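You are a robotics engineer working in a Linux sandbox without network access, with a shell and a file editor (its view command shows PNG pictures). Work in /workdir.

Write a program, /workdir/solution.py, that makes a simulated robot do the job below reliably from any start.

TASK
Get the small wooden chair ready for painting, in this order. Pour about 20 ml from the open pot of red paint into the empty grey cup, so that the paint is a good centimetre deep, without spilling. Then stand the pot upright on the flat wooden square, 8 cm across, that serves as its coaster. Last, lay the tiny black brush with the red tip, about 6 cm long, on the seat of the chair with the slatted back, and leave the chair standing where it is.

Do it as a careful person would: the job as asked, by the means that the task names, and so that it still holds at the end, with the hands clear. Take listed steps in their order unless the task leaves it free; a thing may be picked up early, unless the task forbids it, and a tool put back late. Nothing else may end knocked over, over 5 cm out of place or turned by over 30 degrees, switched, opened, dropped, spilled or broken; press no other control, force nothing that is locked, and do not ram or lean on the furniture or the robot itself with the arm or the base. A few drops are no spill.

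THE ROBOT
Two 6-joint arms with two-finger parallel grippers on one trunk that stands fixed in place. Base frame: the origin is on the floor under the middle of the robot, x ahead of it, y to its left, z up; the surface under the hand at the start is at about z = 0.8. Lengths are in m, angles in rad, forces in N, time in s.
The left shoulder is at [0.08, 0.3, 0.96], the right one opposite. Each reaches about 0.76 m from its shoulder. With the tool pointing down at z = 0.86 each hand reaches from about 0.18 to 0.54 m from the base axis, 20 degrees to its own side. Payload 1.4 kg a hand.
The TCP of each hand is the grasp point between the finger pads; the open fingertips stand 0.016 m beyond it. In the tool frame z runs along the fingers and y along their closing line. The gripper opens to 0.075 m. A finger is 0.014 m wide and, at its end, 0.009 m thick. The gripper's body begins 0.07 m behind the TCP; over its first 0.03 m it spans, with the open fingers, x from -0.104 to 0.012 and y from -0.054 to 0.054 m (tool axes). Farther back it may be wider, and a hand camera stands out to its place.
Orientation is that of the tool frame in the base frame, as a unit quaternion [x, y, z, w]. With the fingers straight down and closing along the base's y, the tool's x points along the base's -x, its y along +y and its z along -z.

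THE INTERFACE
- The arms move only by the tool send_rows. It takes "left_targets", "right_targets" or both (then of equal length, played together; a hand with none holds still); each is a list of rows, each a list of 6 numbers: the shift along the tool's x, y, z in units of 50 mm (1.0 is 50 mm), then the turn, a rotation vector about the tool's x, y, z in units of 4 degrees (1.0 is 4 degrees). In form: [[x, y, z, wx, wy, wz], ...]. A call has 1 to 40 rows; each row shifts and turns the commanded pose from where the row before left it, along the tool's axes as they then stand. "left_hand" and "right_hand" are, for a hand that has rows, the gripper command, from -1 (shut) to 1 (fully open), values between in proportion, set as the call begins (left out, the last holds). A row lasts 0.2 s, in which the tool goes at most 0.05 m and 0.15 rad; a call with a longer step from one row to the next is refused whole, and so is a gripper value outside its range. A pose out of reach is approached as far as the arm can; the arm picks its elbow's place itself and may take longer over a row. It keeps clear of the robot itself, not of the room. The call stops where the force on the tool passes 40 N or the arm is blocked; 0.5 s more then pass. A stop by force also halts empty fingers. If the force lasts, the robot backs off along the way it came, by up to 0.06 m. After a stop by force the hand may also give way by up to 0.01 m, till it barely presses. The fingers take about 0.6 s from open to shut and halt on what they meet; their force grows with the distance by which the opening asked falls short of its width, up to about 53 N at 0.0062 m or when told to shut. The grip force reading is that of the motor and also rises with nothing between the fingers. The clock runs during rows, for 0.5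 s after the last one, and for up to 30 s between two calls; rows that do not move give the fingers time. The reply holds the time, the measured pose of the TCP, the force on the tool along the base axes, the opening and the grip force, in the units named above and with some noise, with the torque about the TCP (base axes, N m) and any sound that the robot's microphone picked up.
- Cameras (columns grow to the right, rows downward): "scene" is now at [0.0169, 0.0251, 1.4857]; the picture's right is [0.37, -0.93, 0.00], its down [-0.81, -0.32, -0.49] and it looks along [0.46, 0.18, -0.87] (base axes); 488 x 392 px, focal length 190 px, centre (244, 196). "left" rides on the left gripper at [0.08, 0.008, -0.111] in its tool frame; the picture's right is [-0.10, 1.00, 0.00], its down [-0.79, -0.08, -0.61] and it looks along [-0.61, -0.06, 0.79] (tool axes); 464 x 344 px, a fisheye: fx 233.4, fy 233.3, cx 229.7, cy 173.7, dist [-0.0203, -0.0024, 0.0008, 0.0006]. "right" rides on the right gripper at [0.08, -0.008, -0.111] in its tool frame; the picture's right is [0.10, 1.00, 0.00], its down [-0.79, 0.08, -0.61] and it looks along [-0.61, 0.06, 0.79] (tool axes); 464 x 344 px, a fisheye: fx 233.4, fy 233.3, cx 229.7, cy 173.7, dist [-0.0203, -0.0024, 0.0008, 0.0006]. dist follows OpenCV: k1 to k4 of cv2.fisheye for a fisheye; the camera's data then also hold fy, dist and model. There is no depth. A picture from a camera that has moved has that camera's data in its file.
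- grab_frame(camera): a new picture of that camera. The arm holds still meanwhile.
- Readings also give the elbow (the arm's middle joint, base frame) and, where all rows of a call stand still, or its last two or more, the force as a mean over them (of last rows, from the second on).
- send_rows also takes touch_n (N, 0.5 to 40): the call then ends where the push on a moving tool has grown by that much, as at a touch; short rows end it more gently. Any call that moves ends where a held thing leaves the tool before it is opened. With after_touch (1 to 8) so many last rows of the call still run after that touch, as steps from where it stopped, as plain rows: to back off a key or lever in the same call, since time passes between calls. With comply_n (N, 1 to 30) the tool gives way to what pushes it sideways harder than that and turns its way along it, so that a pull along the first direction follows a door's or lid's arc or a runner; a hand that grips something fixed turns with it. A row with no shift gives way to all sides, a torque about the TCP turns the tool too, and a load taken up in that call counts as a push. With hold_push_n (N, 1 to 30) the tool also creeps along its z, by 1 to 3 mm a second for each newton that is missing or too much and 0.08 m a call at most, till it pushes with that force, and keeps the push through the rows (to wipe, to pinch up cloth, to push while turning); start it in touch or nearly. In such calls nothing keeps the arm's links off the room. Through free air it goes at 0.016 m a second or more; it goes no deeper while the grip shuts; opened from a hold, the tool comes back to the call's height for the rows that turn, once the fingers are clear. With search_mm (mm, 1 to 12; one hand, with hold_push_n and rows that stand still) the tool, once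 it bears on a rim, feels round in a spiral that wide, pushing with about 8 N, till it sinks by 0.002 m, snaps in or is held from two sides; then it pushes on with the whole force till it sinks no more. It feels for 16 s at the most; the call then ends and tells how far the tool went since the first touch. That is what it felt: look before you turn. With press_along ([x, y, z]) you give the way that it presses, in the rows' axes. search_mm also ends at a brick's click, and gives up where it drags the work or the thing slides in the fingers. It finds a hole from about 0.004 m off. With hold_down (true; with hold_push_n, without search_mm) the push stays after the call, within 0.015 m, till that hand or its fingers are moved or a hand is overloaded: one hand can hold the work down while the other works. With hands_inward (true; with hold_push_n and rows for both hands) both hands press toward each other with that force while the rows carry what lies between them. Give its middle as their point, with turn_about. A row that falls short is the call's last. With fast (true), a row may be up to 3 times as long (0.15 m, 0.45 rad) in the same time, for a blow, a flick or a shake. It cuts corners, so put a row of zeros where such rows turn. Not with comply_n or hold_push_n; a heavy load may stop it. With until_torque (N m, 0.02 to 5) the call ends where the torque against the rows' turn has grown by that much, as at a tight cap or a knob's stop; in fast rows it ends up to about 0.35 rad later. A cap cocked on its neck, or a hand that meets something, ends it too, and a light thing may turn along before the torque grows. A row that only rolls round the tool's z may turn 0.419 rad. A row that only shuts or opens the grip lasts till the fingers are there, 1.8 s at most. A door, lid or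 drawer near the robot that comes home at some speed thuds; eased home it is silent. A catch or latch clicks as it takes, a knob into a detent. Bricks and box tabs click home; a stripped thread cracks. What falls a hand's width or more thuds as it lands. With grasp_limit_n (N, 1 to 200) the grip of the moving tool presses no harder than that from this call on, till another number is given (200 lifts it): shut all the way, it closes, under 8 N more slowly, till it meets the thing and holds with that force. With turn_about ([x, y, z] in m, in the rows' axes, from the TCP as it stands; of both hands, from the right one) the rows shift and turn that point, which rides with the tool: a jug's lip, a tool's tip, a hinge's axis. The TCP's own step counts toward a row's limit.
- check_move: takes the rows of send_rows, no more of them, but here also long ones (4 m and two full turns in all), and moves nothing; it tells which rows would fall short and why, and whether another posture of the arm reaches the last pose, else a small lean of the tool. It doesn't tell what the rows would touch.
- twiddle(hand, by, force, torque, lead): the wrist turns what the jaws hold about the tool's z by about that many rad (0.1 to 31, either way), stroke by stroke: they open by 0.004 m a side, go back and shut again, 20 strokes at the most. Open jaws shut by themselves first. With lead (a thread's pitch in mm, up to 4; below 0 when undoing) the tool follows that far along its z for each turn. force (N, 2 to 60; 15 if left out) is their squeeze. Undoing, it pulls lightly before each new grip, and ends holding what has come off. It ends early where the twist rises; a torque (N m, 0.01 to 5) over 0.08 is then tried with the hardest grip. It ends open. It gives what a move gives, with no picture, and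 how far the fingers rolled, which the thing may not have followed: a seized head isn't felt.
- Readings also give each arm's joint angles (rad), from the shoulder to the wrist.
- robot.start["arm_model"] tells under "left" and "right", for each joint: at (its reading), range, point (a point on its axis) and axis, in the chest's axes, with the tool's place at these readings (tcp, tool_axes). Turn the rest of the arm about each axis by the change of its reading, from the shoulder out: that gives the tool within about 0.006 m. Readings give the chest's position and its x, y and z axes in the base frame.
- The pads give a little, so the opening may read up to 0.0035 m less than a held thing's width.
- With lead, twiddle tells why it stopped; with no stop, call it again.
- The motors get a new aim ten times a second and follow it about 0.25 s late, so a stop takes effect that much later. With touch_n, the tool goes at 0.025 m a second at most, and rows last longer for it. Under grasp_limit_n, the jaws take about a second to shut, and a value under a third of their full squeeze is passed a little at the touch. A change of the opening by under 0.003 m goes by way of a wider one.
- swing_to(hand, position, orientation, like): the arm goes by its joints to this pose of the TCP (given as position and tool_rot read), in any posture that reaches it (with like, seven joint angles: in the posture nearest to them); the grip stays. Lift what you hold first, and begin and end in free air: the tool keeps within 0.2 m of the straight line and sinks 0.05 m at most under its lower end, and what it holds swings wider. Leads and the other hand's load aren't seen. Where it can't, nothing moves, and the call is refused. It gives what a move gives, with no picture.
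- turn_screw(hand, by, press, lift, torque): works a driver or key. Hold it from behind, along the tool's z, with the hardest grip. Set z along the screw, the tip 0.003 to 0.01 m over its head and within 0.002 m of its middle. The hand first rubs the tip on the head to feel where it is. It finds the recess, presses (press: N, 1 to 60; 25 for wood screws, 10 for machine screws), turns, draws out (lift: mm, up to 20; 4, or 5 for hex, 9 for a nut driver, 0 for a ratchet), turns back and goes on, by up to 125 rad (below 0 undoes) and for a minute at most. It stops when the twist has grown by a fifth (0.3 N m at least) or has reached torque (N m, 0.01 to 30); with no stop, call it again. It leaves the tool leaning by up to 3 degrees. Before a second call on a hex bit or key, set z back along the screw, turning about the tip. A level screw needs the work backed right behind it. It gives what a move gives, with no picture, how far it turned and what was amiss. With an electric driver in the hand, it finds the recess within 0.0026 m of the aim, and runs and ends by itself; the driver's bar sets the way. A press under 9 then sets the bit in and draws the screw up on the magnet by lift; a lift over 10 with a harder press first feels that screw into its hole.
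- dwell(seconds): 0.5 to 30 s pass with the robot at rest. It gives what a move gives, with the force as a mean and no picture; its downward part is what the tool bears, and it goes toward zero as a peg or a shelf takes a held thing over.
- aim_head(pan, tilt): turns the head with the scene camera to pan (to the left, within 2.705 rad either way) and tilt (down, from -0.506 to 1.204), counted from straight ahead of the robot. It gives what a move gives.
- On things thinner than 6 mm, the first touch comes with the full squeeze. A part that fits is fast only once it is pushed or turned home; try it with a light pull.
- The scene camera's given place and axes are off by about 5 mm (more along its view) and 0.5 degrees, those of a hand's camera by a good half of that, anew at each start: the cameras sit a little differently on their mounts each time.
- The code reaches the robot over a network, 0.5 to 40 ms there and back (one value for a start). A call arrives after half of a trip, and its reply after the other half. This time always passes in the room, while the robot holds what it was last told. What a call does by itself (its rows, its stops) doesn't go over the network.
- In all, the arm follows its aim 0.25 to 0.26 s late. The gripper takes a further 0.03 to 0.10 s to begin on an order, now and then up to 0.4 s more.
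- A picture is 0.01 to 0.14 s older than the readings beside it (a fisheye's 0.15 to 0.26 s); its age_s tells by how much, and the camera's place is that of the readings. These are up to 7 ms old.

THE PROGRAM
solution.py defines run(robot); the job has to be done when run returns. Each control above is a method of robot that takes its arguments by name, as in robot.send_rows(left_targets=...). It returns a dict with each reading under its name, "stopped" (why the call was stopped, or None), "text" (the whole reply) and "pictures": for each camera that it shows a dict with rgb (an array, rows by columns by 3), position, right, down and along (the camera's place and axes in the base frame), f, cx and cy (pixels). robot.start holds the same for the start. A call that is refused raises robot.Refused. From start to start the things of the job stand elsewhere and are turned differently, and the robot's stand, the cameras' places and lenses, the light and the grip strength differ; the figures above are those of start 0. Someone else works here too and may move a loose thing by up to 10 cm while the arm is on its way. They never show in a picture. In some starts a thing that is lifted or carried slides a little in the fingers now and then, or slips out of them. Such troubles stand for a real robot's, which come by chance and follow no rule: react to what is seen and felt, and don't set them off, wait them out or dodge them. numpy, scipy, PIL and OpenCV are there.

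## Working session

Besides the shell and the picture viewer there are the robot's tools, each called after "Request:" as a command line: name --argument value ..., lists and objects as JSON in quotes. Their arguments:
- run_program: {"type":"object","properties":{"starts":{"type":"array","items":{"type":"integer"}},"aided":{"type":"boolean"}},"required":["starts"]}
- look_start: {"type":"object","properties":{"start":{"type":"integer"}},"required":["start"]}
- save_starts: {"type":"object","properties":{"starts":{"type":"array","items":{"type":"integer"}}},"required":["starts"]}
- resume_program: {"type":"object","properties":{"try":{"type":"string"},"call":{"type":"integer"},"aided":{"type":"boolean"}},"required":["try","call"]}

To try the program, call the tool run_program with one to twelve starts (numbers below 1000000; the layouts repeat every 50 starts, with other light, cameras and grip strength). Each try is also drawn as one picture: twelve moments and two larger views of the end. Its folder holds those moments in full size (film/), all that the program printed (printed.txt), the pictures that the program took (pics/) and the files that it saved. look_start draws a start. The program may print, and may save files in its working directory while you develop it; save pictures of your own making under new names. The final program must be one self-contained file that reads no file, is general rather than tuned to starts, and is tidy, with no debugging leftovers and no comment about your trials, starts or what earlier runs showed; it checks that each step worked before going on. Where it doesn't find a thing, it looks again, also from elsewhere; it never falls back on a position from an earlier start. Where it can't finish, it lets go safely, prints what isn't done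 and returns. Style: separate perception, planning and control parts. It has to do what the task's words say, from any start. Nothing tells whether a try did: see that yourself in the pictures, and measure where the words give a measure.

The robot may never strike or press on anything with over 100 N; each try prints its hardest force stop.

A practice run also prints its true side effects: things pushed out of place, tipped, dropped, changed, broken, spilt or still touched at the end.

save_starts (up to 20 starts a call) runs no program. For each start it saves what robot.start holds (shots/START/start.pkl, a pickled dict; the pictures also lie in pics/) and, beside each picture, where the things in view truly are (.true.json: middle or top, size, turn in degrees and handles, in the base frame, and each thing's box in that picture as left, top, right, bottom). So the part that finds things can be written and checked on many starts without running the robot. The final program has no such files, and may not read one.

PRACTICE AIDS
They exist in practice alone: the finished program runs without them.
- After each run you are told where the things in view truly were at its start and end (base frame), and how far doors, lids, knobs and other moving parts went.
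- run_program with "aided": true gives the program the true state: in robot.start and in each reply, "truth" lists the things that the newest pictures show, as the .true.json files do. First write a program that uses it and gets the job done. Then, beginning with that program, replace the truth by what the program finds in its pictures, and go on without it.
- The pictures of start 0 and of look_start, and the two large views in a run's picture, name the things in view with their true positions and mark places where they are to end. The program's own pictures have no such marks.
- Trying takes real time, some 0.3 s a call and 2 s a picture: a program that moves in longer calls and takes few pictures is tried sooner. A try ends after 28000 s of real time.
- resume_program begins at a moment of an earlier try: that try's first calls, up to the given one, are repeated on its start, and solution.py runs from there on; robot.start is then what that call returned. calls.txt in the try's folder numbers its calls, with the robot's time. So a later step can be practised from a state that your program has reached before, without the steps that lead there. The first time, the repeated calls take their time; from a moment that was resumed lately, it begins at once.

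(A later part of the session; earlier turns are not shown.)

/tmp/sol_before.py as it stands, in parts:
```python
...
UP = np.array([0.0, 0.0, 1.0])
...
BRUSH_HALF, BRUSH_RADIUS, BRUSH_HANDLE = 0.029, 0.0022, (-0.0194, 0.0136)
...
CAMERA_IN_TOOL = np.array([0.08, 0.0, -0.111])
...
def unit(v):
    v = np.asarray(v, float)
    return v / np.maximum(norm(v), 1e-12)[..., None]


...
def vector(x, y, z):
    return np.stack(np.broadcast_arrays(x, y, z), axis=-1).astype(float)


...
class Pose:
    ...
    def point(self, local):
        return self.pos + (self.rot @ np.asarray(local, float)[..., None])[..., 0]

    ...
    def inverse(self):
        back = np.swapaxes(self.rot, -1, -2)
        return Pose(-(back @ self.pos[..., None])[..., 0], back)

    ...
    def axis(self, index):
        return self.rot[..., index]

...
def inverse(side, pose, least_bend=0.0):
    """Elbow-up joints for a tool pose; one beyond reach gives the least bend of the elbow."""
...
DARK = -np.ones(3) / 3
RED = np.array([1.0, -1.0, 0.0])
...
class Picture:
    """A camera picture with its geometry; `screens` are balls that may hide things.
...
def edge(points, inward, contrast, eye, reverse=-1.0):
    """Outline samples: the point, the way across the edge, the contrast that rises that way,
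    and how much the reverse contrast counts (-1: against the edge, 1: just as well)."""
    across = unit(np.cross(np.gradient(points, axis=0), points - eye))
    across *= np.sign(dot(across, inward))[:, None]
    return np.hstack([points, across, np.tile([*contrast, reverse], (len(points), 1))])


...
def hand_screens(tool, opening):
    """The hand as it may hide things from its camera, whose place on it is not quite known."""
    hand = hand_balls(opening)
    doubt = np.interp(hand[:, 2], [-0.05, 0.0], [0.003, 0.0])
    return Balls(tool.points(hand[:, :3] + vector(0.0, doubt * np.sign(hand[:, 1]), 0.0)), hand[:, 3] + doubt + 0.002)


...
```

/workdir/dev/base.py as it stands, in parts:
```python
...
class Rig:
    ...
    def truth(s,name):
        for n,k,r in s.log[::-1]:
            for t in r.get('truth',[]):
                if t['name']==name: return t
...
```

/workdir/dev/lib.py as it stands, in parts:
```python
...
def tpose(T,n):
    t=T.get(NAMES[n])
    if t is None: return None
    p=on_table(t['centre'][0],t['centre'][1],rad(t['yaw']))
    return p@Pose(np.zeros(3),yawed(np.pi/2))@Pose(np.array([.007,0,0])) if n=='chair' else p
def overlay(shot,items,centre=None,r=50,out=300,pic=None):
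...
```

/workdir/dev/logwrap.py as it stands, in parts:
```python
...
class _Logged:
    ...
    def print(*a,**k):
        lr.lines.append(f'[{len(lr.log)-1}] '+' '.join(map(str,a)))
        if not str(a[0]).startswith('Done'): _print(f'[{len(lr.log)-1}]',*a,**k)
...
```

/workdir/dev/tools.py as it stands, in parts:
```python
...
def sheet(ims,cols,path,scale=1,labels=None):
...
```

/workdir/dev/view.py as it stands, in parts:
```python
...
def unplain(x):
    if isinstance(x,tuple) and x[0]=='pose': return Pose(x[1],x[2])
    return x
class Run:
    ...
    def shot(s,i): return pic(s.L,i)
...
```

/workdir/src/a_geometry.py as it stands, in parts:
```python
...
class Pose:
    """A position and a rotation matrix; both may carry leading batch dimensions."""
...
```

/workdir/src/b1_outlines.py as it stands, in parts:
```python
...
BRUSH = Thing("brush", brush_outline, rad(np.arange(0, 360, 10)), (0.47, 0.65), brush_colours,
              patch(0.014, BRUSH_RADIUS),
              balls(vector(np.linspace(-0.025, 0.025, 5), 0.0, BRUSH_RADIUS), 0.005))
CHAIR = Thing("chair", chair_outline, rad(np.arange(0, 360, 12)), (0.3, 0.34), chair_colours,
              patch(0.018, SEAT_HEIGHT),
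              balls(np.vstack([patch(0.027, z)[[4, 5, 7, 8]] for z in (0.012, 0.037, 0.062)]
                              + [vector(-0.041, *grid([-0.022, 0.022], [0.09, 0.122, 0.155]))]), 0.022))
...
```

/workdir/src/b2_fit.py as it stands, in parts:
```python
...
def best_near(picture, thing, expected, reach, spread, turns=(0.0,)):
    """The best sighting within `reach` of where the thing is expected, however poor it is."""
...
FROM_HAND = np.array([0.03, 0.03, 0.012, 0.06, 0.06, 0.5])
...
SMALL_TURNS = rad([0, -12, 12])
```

```bash
cd /workdir && for d in runs/0*; do [ -f $d/log.pkl ] || { echo "no log $d"; mkdir -p runs_old; mv $d runs_old/; }; done; python -m dev.r4 021
```

```text
no log runs/012_start13
no log runs/013_start13
no log runs/014_start13
no log runs/015_start1
no log runs/015_start14
no log runs/019_start1
no log runs/021_start10
no log runs/021_start9
021_start11 start (11,1,77) touch (8,1,73) eased (6,2,75) open (6,2,73) end (6,2,73) -119 seen [5. 3.] z [-0.14 -0.19 -0.97] y [-0.89  0.45  0.04]
021_start12 start (20,-16,76) touch (17,-11,73) eased (16,-12,73) open (16,-12,73) end (16,-12,73) 120 seen [ 8. -4.] z [-0.35  0.56 -0.75] y [-0.87 -0.49  0.03]
021_start16 start (18,-3,77) touch (16,-1,74) eased (16,-1,74) open (17,-1,73) end (17,-1,73) 107 seen [21. -1.] z [-0.17  0.1  -0.98] y [-0.95 -0.29  0.13]
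021_start17 start (15,13,80) touch (17,9,73) eased (18,9,75) open (18,9,73) end (18,9,73) -108 seen [15.  2.] z [-0.13 -0.52 -0.84] y [ 0.95 -0.31  0.05]
021_start4 start (9,12,81) touch (9,11,73) eased (10,11,74) open (11,11,73) end (11,11,73) 109 seen [12.  6.] z [ 0.06 -0.64 -0.77] y [ 0.9   0.37 -0.23]
021_start8 start (11,-1,76) touch (10,-3,74) eased (11,-3,75) open (10,-3,73) end (10,-3,73) -108 seen [13. -5.] z [-0.17 -0.19 -0.97] y [ 0.93 -0.36 -0.1 ]
022_start13 start (14,-1,77) touch (14,0,73) eased (14,0,73) open (14,0,73) end (14,0,73) 108 seen [13. -3.] z [-0.01  0.13 -0.99] y [0.98 0.21 0.02]
022_start15 start (14,1,75) touch (14,1,74) eased (13,1,77) open (14,1,73) end (14,1,73) -118 seen [12.  0.] z [-0.18  0.06 -0.98] y [-0.84  0.51  0.18]
022_start18 start (15,6,81) touch (15,6,74) eased (14,6,75) open (12,7,73) end (12,7,73) -108 seen [7. 4.] z [-0.24 -0.14 -0.96] y [ 0.93 -0.32 -0.18]
022_start19 start (15,0,78) touch (14,1,74) eased (15,0,75) open (13,1,73) end (13,1,73) -123 seen [17. -4.] z [-0.12 -0.02 -0.99] y [-0.9   0.43  0.1 ]
022_start9 start (14,-0,78) touch (14,2,73) eased (13,3,74) open (13,3,73) end (13,3,73) -72 seen [13.  1.] z [-0.1   0.34 -0.94] y [0.95 0.31 0.01]
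023_start50 start (19,-9,79) touch (19,-6,74) eased (18,-6,76) open (17,-7,73) end (17,-7,73) 111 seen [16. -7.] z [-0.19  0.13 -0.97] y [-0.93 -0.34  0.14]
023_start51 start (27,10,82) touch (25,10,73) eased (25,10,73) open (25,10,73) end (25,10,73) -121 seen [16. -3.] z [-0.35 -0.6  -0.72] y [ 0.87 -0.5  -0.  ]
023_start52 start (14,2,77) touch (13,-0,75) eased (13,-0,75) open (12,-2,73) end (12,-2,73) 120 seen [15.  0.] z [-0.14 -0.11 -0.98] y [ 0.84  0.51 -0.17]
023_start54 start (10,16,77) touch (10,15,75) eased (10,15,75) open (12,15,73) end (12,15,73) 109 seen [12.  6.] z [ 0.06 -0.66 -0.75] y [ 0.91  0.35 -0.24]
023_start55 start (14,-1,76) touch (13,-1,74) eased (14,-1,75) open (13,-1,73) end (13,-1,73) 108 seen [14.  2.] z [-0.17  0.12 -0.98] y [-0.94 -0.3   0.12]
023_start60 start (9,2,79) touch (10,0,73) eased (10,0,75) open (10,0,73) end (10,0,73) 117 seen [12.  1.] z [-0.07 -0.16 -0.98] y [ 0.88  0.46 -0.14]
023_start64 start (20,16,85) touch (20,14,74) eased (20,15,75) open (20,15,73) end (20,15,73) 59 seen [19.  6.] z [-0.3  -0.62 -0.72] y [ 0.85 -0.51  0.09]
023_start67 start (18,14,76) touch (18,11,73) eased (19,12,76) open (19,12,73) end (19,12,73) -120 seen [17.  6.] z [-0.23 -0.47 -0.85] y [ 0.86 -0.5   0.04]
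```

```bash
cd /workdir && cat > dev/x.py <<'E'
from dev.view import *
tiles=[];lab=[]
for name in ['023_start51','023_start54','023_start64','023_start67','021_start12','022_start13']:
    R=Run(name); end=[j for j,k,a in R.N if k=='on seat'][-1]; t=[j for j,k,a in R.N if k=='touch' and j<end][-1]
    j,a=[(j,a) for j,k,a in R.N if k=='sight' and a[0]=='chair' and j<t][-1]
    chair=unplain(a[2][1]); arm=unplain(a[3][2]); hold=unplain(a[3][4][3])
    im=overlay(R.shot(j),[(CHAIR,chair),(BRUSH,arm@hold)],chair.point(vector(0,0,0.06)),80,420)[::-1,::-1].copy()
    tiles.append(im); lab.append(name[-2:])
    c,b=R.truth(j,'chair'),R.truth(j,'brush'); C=tpose({c['name']:c},'chair')
    print(name,j,'true',np.round(C.inverse().point(np.array(b['centre']))*1000),'believed',np.round((chair.inverse()@arm@hold).point(BRUSH.middle)*1000), 'cam',np.round(chair.inverse().point(arm.point(CAMERA_IN_TOOL))*1000))
sheet(tiles,3,'pics/a.png',labels=lab)
E
python -m dev.x; sed -n '/^def chair_outline/,/^def /p' src/b1_outlines.py
```

```text
023_start51 179 true [33. 26. 87.] believed [19. 12. 85.] cam [ 92. 138. 135.]
023_start54 138 true [ 4. 29. 85.] believed [ 6. 14. 85.] cam [-29. 149. 132.]
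023_start64 245 true [28. 28. 91.] believed [21. 12. 87.] cam [ 91. 134. 132.]
023_start67 104 true [23. 24. 83.] believed [17. 10. 85.] cam [ 84. 126. 158.]
021_start12 144 true [ 27. -26.  85.] believed [ 18. -13.  88.] cam [  91. -138.  136.]
022_start13 105 true [15. -3. 88.] believed [15. -3. 89.] cam [ -2.  49. 227.]
def chair_outline(eye):
    """The silhouette of the seat, of the legs and of the back. From low down, the back
    stands against whatever is behind the table, which may be more brown than it is."""
    groups = chair_timbers()
    blocks = sum(groups, [])
    parts = []
    for group, reverse in zip(groups, (-1.0, -1.0, 0.4 if eye[2] < 0.25 else -1.0)):
        samples = np.vstack([edge(line, block.pose.pos - line, 7 * WARM + 1.5 * DARK, eye, reverse)
                             for block in group for line in block.ridges(0.006)])
        beside = samples[:, :3] - 0.004 * norm(eye) * samples[:, 3:6]
        parts.append(samples[~np.any([block.hide(beside, eye) for block in blocks], axis=0)])
    return parts


def pot_colours(spots):
```

View /workdir/pics/a.png

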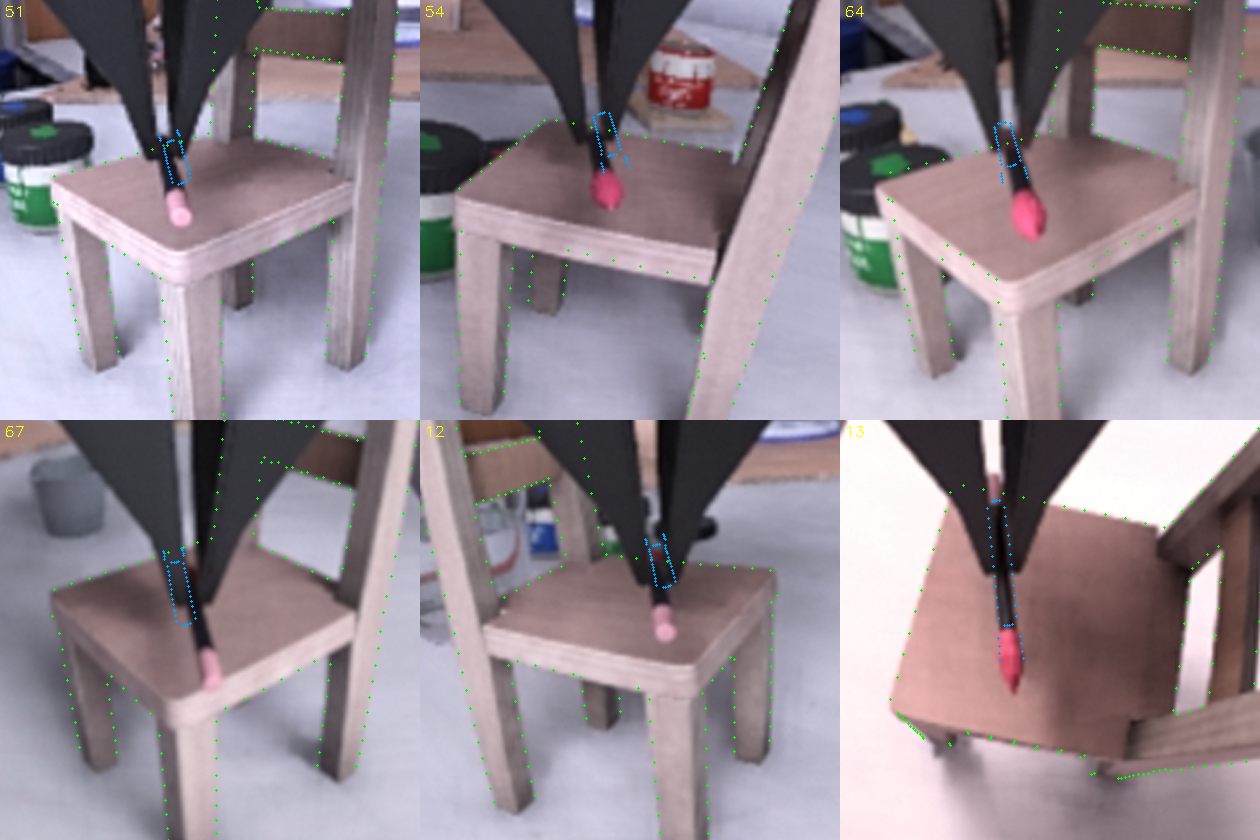

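```bash
cd /workdir && cat > dev/x.py <<'E'
from dev.view import *
tiles=[];lab=[]
for name in ['023_start51','023_start54','023_start64','023_start67','021_start12','022_start13']:
    R=Run(name); end=[j for j,k,a in R.N if k=='on seat'][-1]; t=[j for j,k,a in R.N if k=='touch' and j<end][-1]
    jc,ac=[(j,a) for j,k,a in R.N if k=='sight' and a[0]=='chair' and j<t][-1]
    hold=unplain(ac[3][4][3]); side=ac[3][1]
    S=[(j,a) for j,k,a in R.N if k=='sight' and a[0]=='brush' and j<jc][-3:]
    sq=[i for i in range(S[-1][0],jc) if R.L[i][1] and R.L[i][1].get('grasp_limit_n')][0]
    r=R.L[sq][2]; P=Pose(np.array(r[side+'_position']),Rotation.from_quat(r[side+'_tool_rot']).as_matrix())
    print(name,'pitch %.0f'%np.degrees(np.pi-P.tilt),'planned tcp in brush frame',np.round(hold.inverse().pos*1000,1),'by looks',[np.round((unplain(a[2][1]).inverse()@P).pos*1000,1).tolist() for j,a in S])
    j,a=S[-1]; seen=unplain(a[2][1])
    tiles.append(overlay(R.shot(j),[(BRUSH,seen)],seen.pos,45,320)[::-1,::-1].copy()); lab.append(name[-2:])
    b0,b1=R.truth(j,'brush'),R.truth(sq,'brush'); print('   truth before/after',b0['centre'],b1['centre'],'seen',np.round(seen.point(BRUSH.middle),3),'tilt',np.round(np.degrees(seen.tilt),1),'tcp',P.pos)
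sheet(tiles,3,'pics/a.png',labels=lab)
E
python -m dev.x; grep -n "^FINGERTIP\|FINGERTIP" src/a_geometry.py; sed -n '/^def brush_outline/,/^def /p' src/b1_outlines.py; sed -n '/^@dataclass/,/^def candidates/p' src/b2_fit.py | head -150
```

```text
023_start51 pitch 43 planned tcp in brush frame [-13.2  -0.   15.5] by looks [[-7.9, 2.1, 17.0], [-8.9, -2.7, 16.4], [-11.9, -3.9, 17.0]]
   truth before/after [0.61, 0.081, 0.802] [0.611, 0.08, 0.802] seen [0.628 0.088 0.807] tilt 2.9 tcp [0.617 0.081 0.821]
023_start54 pitch 40 planned tcp in brush frame [ 7.4 -0.  15.5] by looks [[-7.3, 5.2, 16.9], [3.2, 2.0, 21.2], [6.3, -1.1, 20.6]]
   truth before/after [0.475, 0.167, 0.802] [0.472, 0.169, 0.803] seen [0.489 0.19  0.792] tilt 0.7 tcp [0.484 0.185 0.811]
023_start64 pitch 45 planned tcp in brush frame [ 7.4 -0.  15.5] by looks [[-1.6, 5.5, 20.9], [1.1, 0.3, 21.5], [5.2, -2.5, 21.5]]
   truth before/after [0.518, 0.136, 0.802] [0.52, 0.137, 0.803] seen [0.526 0.107 0.809] tilt 3.7 tcp [0.527 0.114 0.828]
023_start67 pitch 33 planned tcp in brush frame [-10.9  -0.   16.4] by looks [[-4.5, -1.2, 18.7], [-6.2, -1.3, 20.9], [-8.2, -1.1, 22.2]]
   truth before/after [0.429, 0.052, 0.802] [0.426, 0.047, 0.803] seen [0.436 0.036 0.802] tilt 2.6 tcp [0.428 0.04  0.821]
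021_start12 pitch 42 planned tcp in brush frame [-13.2  -0.   15.5] by looks [[-6.9, 5.6, 19.3], [-10.8, 2.5, 21.3], [-11.3, 2.4, 20.8]]
   truth before/after [0.61, 0.112, 0.802] [0.611, 0.114, 0.803] seen [0.619 0.116 0.801] tilt 1.9 tcp [0.607 0.113 0.819]
022_start13 pitch 9 planned tcp in brush frame [-5.7  0.  16.6] by looks [[-5.4, 1.8, 18.9], [-7.7, 0.2, 18.3], [-7.2, -2.2, 18.8]]
   truth before/after [0.428, 0.171, 0.802] [0.428, 0.174, 0.803] seen [0.43  0.172 0.801] tilt 0.7 tcp [0.437 0.172 0.817]
35:FINGERTIP, FULL_OPENING = 0.016, 0.075
def brush_outline(eye):
    """Both sides and both ends of the black handle, and the red tip, which points along x."""
    ahead, middle = np.array([1.0, 0.0, 0.0]), BRUSH_RADIUS * UP
    aside = BRUSH_RADIUS * unit(np.cross(ahead, eye))
    handle = np.linspace(BRUSH_HANDLE[0] + 0.002, BRUSH_HANDLE[1] - 0.002, 12)[:, None] * ahead
    tip = np.linspace(BRUSH_HANDLE[1] + 0.003, BRUSH_HALF - 0.007, 4)[:, None] * ahead
    span = np.linspace(-0.4, 0.4, 4)[:, None] * aside
    parts = [edge(middle + handle + s * aside, -s * aside, 4 * DARK, eye) for s in (-1, 1)]
    parts.append(np.vstack([edge(middle + tip + 1.2 * s * aside, -s * aside, 6 * RED, eye)
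                            for s in (-1, 1)]))
    parts.append(np.vstack([edge(middle + BRUSH_HANDLE[0] * ahead + span, ahead, 4 * DARK, eye),
                            edge(middle + BRUSH_HANDLE[1] * ahead + span, ahead, 6 * RED, eye)]))
    return parts


def beam(start, end, half_x, half_y):
@dataclass
class Sighting:
    pose: Pose
    score: float
    visible: float

    @property
    def merit(self):
        return self.score * min(self.visible + 0.3, 1.0)


def edge_response(picture, pixels, steps, samples):
    rise = dot(picture.sample(pixels + steps) - picture.sample(pixels - steps), samples[:, 6:9])
    return np.where(rise > 0, rise, -rise * samples[:, 9])


def in_picture(picture, pose, samples):
    """Pixels of the outline samples, and the unit steps across the edges there."""
    pixels = picture.project(pose.points(samples[:, :3]))
    beside = picture.project(pose.points(samples[:, :3] + 0.0005 * samples[:, 3:6]))
    return pixels, unit(beside - pixels)


def numbered(parts):
    return np.vstack(parts), np.repeat(np.arange(len(parts)), [len(part) for part in parts])


def visible_outline(picture, thing, pose):
    """The outline's samples that the picture shows, their parts' numbers, and their share."""
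    samples, numbers = numbered(thing.outline(pose.inverse().point(picture.camera.pos)))
    seen = picture.shows(pose.points(samples[:, :3]))
    return samples[seen], numbers[seen], seen.mean()


def outline_score(responses, numbers):
    """From 0 to 1; high only where every part of the outline lies on a matching edge."""
    means = [np.tanh(responses[..., numbers == n]).mean(axis=-1) for n in np.unique(numbers)]
    return np.exp(np.mean(np.log(np.maximum(means, 0.0) + 0.1), axis=0)) - 0.1


def judge(picture, thing, pose):
    samples, numbers, share = visible_outline(picture, thing, pose)
    if share < 0.2:
        return Sighting(pose, 0.0, share)
    pixels, normals = in_picture(picture, pose, samples)
    responses = edge_response(picture, pixels, 1.2 * normals, samples)
    return Sighting(pose, outline_score(responses, numbers), share)


def fit(picture, thing, pose, spread, prior=None, reaches=(5, 4, 3, 2, 2, 2)):
    """Pulls the outline onto the nearest matching edges. `spread` tells how far the pose
    may differ from the prior: along the thing's x, y and z, and in turns about them."""
    prior = prior or pose
    axes = np.kron(np.eye(2), prior.rot)
    stiffness = 1 / np.square(spread)
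    if len(thing.yaws) == 1:
        stiffness[5] = 1e8
    for reach in reaches:
        samples, _, share = visible_outline(picture, thing, pose)
        if share < 0.2:
            break
        pixels, normals = in_picture(picture, pose, samples)
        offsets = np.arange(-reach, reach + 0.1, 0.25)
        probes = pixels + offsets[:, None, None] * normals
        responses = edge_response(picture, probes, normals, samples)
        best = np.argmax(responses * np.exp(-0.5 * (offsets[:, None] / reach) ** 2), axis=0)
        near = np.abs(offsets[:, None] - offsets[best]) <= 1.0
        mass = near * np.maximum(responses, 1e-3) ** 4
        found = (mass * offsets[:, None]).sum(axis=0) / mass.sum(axis=0)
        trust = 0.25 * np.tanh(np.maximum(responses[best, np.arange(len(best))], 0.0))

        pivot = pose.point(thing.middle)
        nudges = 1e-4 * axes.T
        nudged = Pose(pivot + nudges[:, :3], turn(nudges[:, 3:])) @ pose.shifted(-pivot)
        slopes = dot(picture.project(nudged.points(samples[:, :3])) - pixels, normals).T / 1e-4
        drift = np.append(pivot - prior.point(thing.middle), turn_vector(pose.rot @ prior.rot.T)) @ axes
        step = np.zeros(6)
        for _ in range(4):
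            weights = trust / (1 + ((found - slopes @ step) / (0.3 * reach)) ** 2)
            step = np.linalg.solve(slopes.T @ (weights[:, None] * slopes) + np.diag(stiffness),
                                   slopes.T @ (weights * found) - stiffness * drift)
        step = axes @ step
        pose = Pose(pivot + step[:3], turn(step[3:])) @ pose.shifted(-pivot)
    return judge(picture, thing, pose)


def search(picture, thing, places, rotations, spread, count, apart):
    """Tries the outline at all places in all rotations and fits the best few, best first."""
    eye, middle = picture.camera.pos, np.median(places, axis=0)
    width = np.clip(0.002 / picture.pixel_size(middle), 1.2, 3.0)
    bearings = wrap(azimuth_of(eye - places) - azimuth_of(eye - middle))
    facing = yawed(bearings * (np.ptp(places, axis=0).max() > 0.15))
    scores = np.zeros((len(rotations), len(places)))
    for index, rot in enumerate(rotations):
        parts = [part[::len(part) // 25 + 1] for part in thing.outline(rot.T @ (eye - middle))]
        samples, numbers = numbered(parts)
        pixels, normals = in_picture(picture, Pose(places, facing @ rot), samples)
        scores[index] = outline_score(edge_response(picture, pixels, width * normals, samples), numbers)
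    sightings = []
    while scores.max() > 0 and len(sightings) < count:
        index, best = np.unravel_index(np.argmax(scores), scores.shape)
        sightings.append(fit(picture, thing, Pose(places[best], facing[best] @ rotations[index]),
                             spread, reaches=(1.5 * width + 0.2,) * 3 + (2, 2)))
        turned = norm(turn_vector(rotations @ rotations[index].T))
        scores[norm(places - places[best]) + 0.02 * turned[:, None] < apart] = 0.0
    return sorted(sightings, key=lambda sighting: -sighting.merit)


def best_near(picture, thing, expected, reach, spread, turns=(0.0,)):
    """The best sighting within `reach` of where the thing is expected, however poor it is."""
    frame = align(UP, unit(picture.camera.pos - expected.point(thing.middle)))
    across = np.arange(-reach, reach + 0.001, 0.002)
    offsets = vector(*grid(across, across, 0.0))
    offsets = offsets[norm(offsets) < reach + 0.001]
    rotations, found = yawed(np.array(turns)) @ expected.rot, []
    for depth in [0.0, -reach / 2, reach / 2] if reach > 0.025 and thing is not BRUSH else [0.0]:
        places = expected.pos + (offsets + depth * UP) @ frame.T
        found += search(picture, thing, places, rotations, spread, 5, 0.0035)
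    found = sorted(found, key=lambda sighting: -sighting.merit)[:6]
    found = [fit(picture, thing, s.pose, spread, expected, reaches=(3, 2, 2)) for s in found]
    return max(found, default=Sighting(expected, 0.0, 0.0), key=lambda sighting: sighting.merit * np.exp(
        -(angle_between(sighting.pose.axis(2), expected.axis(2)) / 0.3) ** 2))


def track(picture, thing, expected, reach, spread, turns=(0.0,)):
    """The thing's sighting near where it is expected, or None. A narrow search may ask for less."""
    best = best_near(picture, thing, expected, reach, spread, turns)
    least = thing.least_scores[picture.from_hand] * np.interp(reach, [0.012, 0.024], [0.8, 1.0])
    return best if best.score > least else None


def has_colours(picture, thing, places, test):
    return test(picture.sample(picture.project(places[..., None, :] + thing.spots)))


def likely_places(picture, thing, places, test):
    places = places[picture.shows(places + thing.middle)]
    return places[has_colours(picture, thing, places, test)]


def candidates(picture, thing, test):
```

View /workdir/pics/a.png

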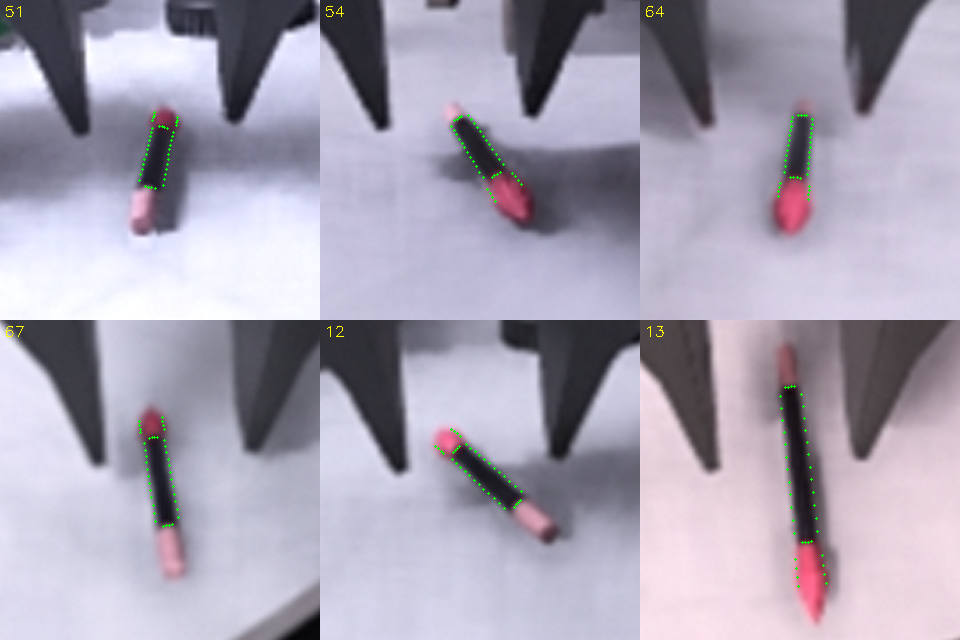

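```bash
cd /workdir && grep -n "FROM_HAND\|^ON_TABLE\|^IN_HAND" src/b2_fit.py | head -5; cat > dev/x.py <<'E'
from dev.view import *
import dev.lib as lib
def make(radius,surface,tipw=1.2):
    def outline(eye):
        ahead, middle = np.array([1.0, 0.0, 0.0]), BRUSH_RADIUS * UP
        aside = radius * unit(np.cross(ahead, eye))
        facing = np.cross(aside, ahead)*surface
        handle = np.linspace(BRUSH_HANDLE[0] + 0.002, BRUSH_HANDLE[1] - 0.002, 12)[:, None] * ahead
        tip = np.linspace(BRUSH_HANDLE[1] + 0.003, BRUSH_HALF - 0.007, 4)[:, None] * ahead
        span = np.linspace(-0.4, 0.4, 4)[:, None] * aside + facing
        parts = [edge(middle + handle + s * aside, -s * aside, 4 * DARK, eye) for s in (-1, 1)]
        parts.append(np.vstack([edge(middle + tip + tipw * s * aside, -s * aside, 6 * RED, eye) for s in (-1, 1)]))
        parts.append(np.vstack([edge(middle + BRUSH_HANDLE[0] * ahead + span, ahead, 4 * DARK, eye),
                                edge(middle + BRUSH_HANDLE[1] * ahead + span, ahead, 6 * RED, eye)]))
        return parts
    return outline
cases=[]
for d in sorted(glob.glob('runs/02*')):
    name=d[5:]
    R=Run(name); end=[j for j,k,a in R.N if k=='on seat'][-1]; t=[j for j,k,a in R.N if k=='touch' and j<end][-1]
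    jc,ac=[(j,a) for j,k,a in R.N if k=='sight' and a[0]=='chair' and j<t][-1]
    hold=unplain(ac[3][4][3]); side=ac[3][1]
    S=[(j,a) for j,k,a in R.N if k=='sight' and a[0]=='brush' and j<jc][-3:]
    sq=[i for i in range(S[-1][0],jc) if R.L[i][1] and R.L[i][1].get('grasp_limit_n')][0]
    r=R.L[sq][2]; P=Pose(np.array(r[side+'_position']),Rotation.from_quat(r[side+'_tool_rot']).as_matrix())
    chair=unplain(ac[2][1]); arm=unplain(ac[3][2]); c,b=R.truth(jc,'chair'),R.truth(jc,'brush'); C=tpose({c['name']:c},'chair')
    truehold=(arm.inverse()@chair@C.inverse()).point(np.array(b['centre']))
    cases.append((name,P,truehold,[(R.shot(j),unplain(a[1]),unplain(a[3][2]),a[3][3]) for j,a in S]))
pickle.dump([(n,(P.pos,P.rot),t,[(s,(e.pos,e.rot),(a.pos,a.rot),o) for s,e,a,o in S]) for n,P,t,S in cases],open('dev/brushcases.pkl','wb'))
for radius,surface,tipw in [(0.0022,0,1.2),(0.0022,0.95,1.2),(0.002,0.95,1.3),(0.0019,0.95,1.3)]:
    th=replace(BRUSH,outline=make(radius,surface,tipw)); rows=[]
    for name,P,truehold,S in cases:
        pose=None
        for k,(shot,exp,arm,op) in enumerate(S):
            s=best_near(Picture(shot,hand_screens(arm,op)),th,pose or exp,0.04 if k==0 else 0.012,FROM_HAND,SMALL_TURNS if k==0 else (0.,)); pose=s.pose
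        err=pose.rot.T@(pose.point(BRUSH.middle)-P.point(truehold))*1000
        err[0]*=np.sign(pose.axis(0)@(pose.pos-P.point(CAMERA_IN_TOOL)))
        rows.append((np.degrees(np.pi-P.tilt),err[0],err[2],s.score))
    rows=np.array(sorted(rows)); print(radius,surface,tipw); print(' pitch',rows[:,0].round().astype(int)); print(' far  ',rows[:,1].round().astype(int)); print(' up   ',rows[:,2].round().astype(int),rows[:,3].mean().round(3))
E
python -m dev.x
```

```text
161:            found += search(picture, thing, places[tiles == tile], yawed(thing.yaws), FROM_HAND,
164:    found = [fit(picture, thing, s.pose, FROM_HAND, on_table(*s.pose.pos[:2], s.pose.yaw)) for s in found]
261:ON_TABLE = np.array([0.05, 0.05, 1e-5, 1e-4, 1e-4, 1.0])
262:FROM_HAND = np.array([0.03, 0.03, 0.012, 0.06, 0.06, 0.5])
263:IN_HAND = np.array([0.005, 0.003, 0.005, 0.04, 0.1, 0.1])
0.0022 0 1.2
 pitch [ 1  1  1  2  9  9 10 11 12 12 13 13 14 21 22 33 35 39 39 40 42 42 43 44 45]
 far   [ 3  1 -2 -3 -1 10 -1  2 -1  2  3 -3  3  0  4 13 11 13 11 13 14 14 18 14 15]
 up    [ -3   0   0   0  -1  -9   3   0   3   3   0   2   0   2  -2  -3  -4  -7  -5  -6  -2  -2  -3  -2 -10] 0.892
0.0022 0.95 1.2
 pitch [ 1  1  1  2  9  9 10 11 12 12 13 13 14 21 22 33 35 39 39 40 42 42 43 44 45]
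 far   [ 3  0 -2 -3 -1  9 -1  2 -1  2  2 -4  3  0  2  9  7  6  4  7 10 10 16  7  7]
 up    [ -4  -2  -2  -2  -2 -10   2  -1   2   2  -2   0  -1   0  -3  -3  -3  -6  -4  -5  -2  -2  -3  -1  -8] 0.869
0.002 0.95 1.3
 pitch [ 1  1  1  2  9  9 10 11 12 12 13 13 14 21 22 33 35 39 39 40 42 42 43 44 45]
 far   [ 2  0 -3 -4 -2  8 -1  0 -3  1  0 -5  1  0  0  6  3  0 -2  3 10  4  8  3  2]
 up    [-3  0  0  0 -1 -8  2  1  4  3  0  2  1  1 -1 -1 -1 -3 -2 -3 -2  0 -1  1 -6] 0.875
0.0019 0.95 1.3
 pitch [ 1  1  1  2  9  9 10 11 12 12 13 13 14 21 22 33 35 39 39 40 42 42 43 44 45]
 far   [ 2  0 -3 -4 -2  8 -2  0 -4  0 -1 -6  0  0 -1  4  1 -4 -6 -2  5  0  5  0 -3]
 up    [-2  0  1  1  0 -7  3  2  5  4  2  3  2  1  1  1  1 -2 -1 -1  0  2  0  2 -4] 0.876
```

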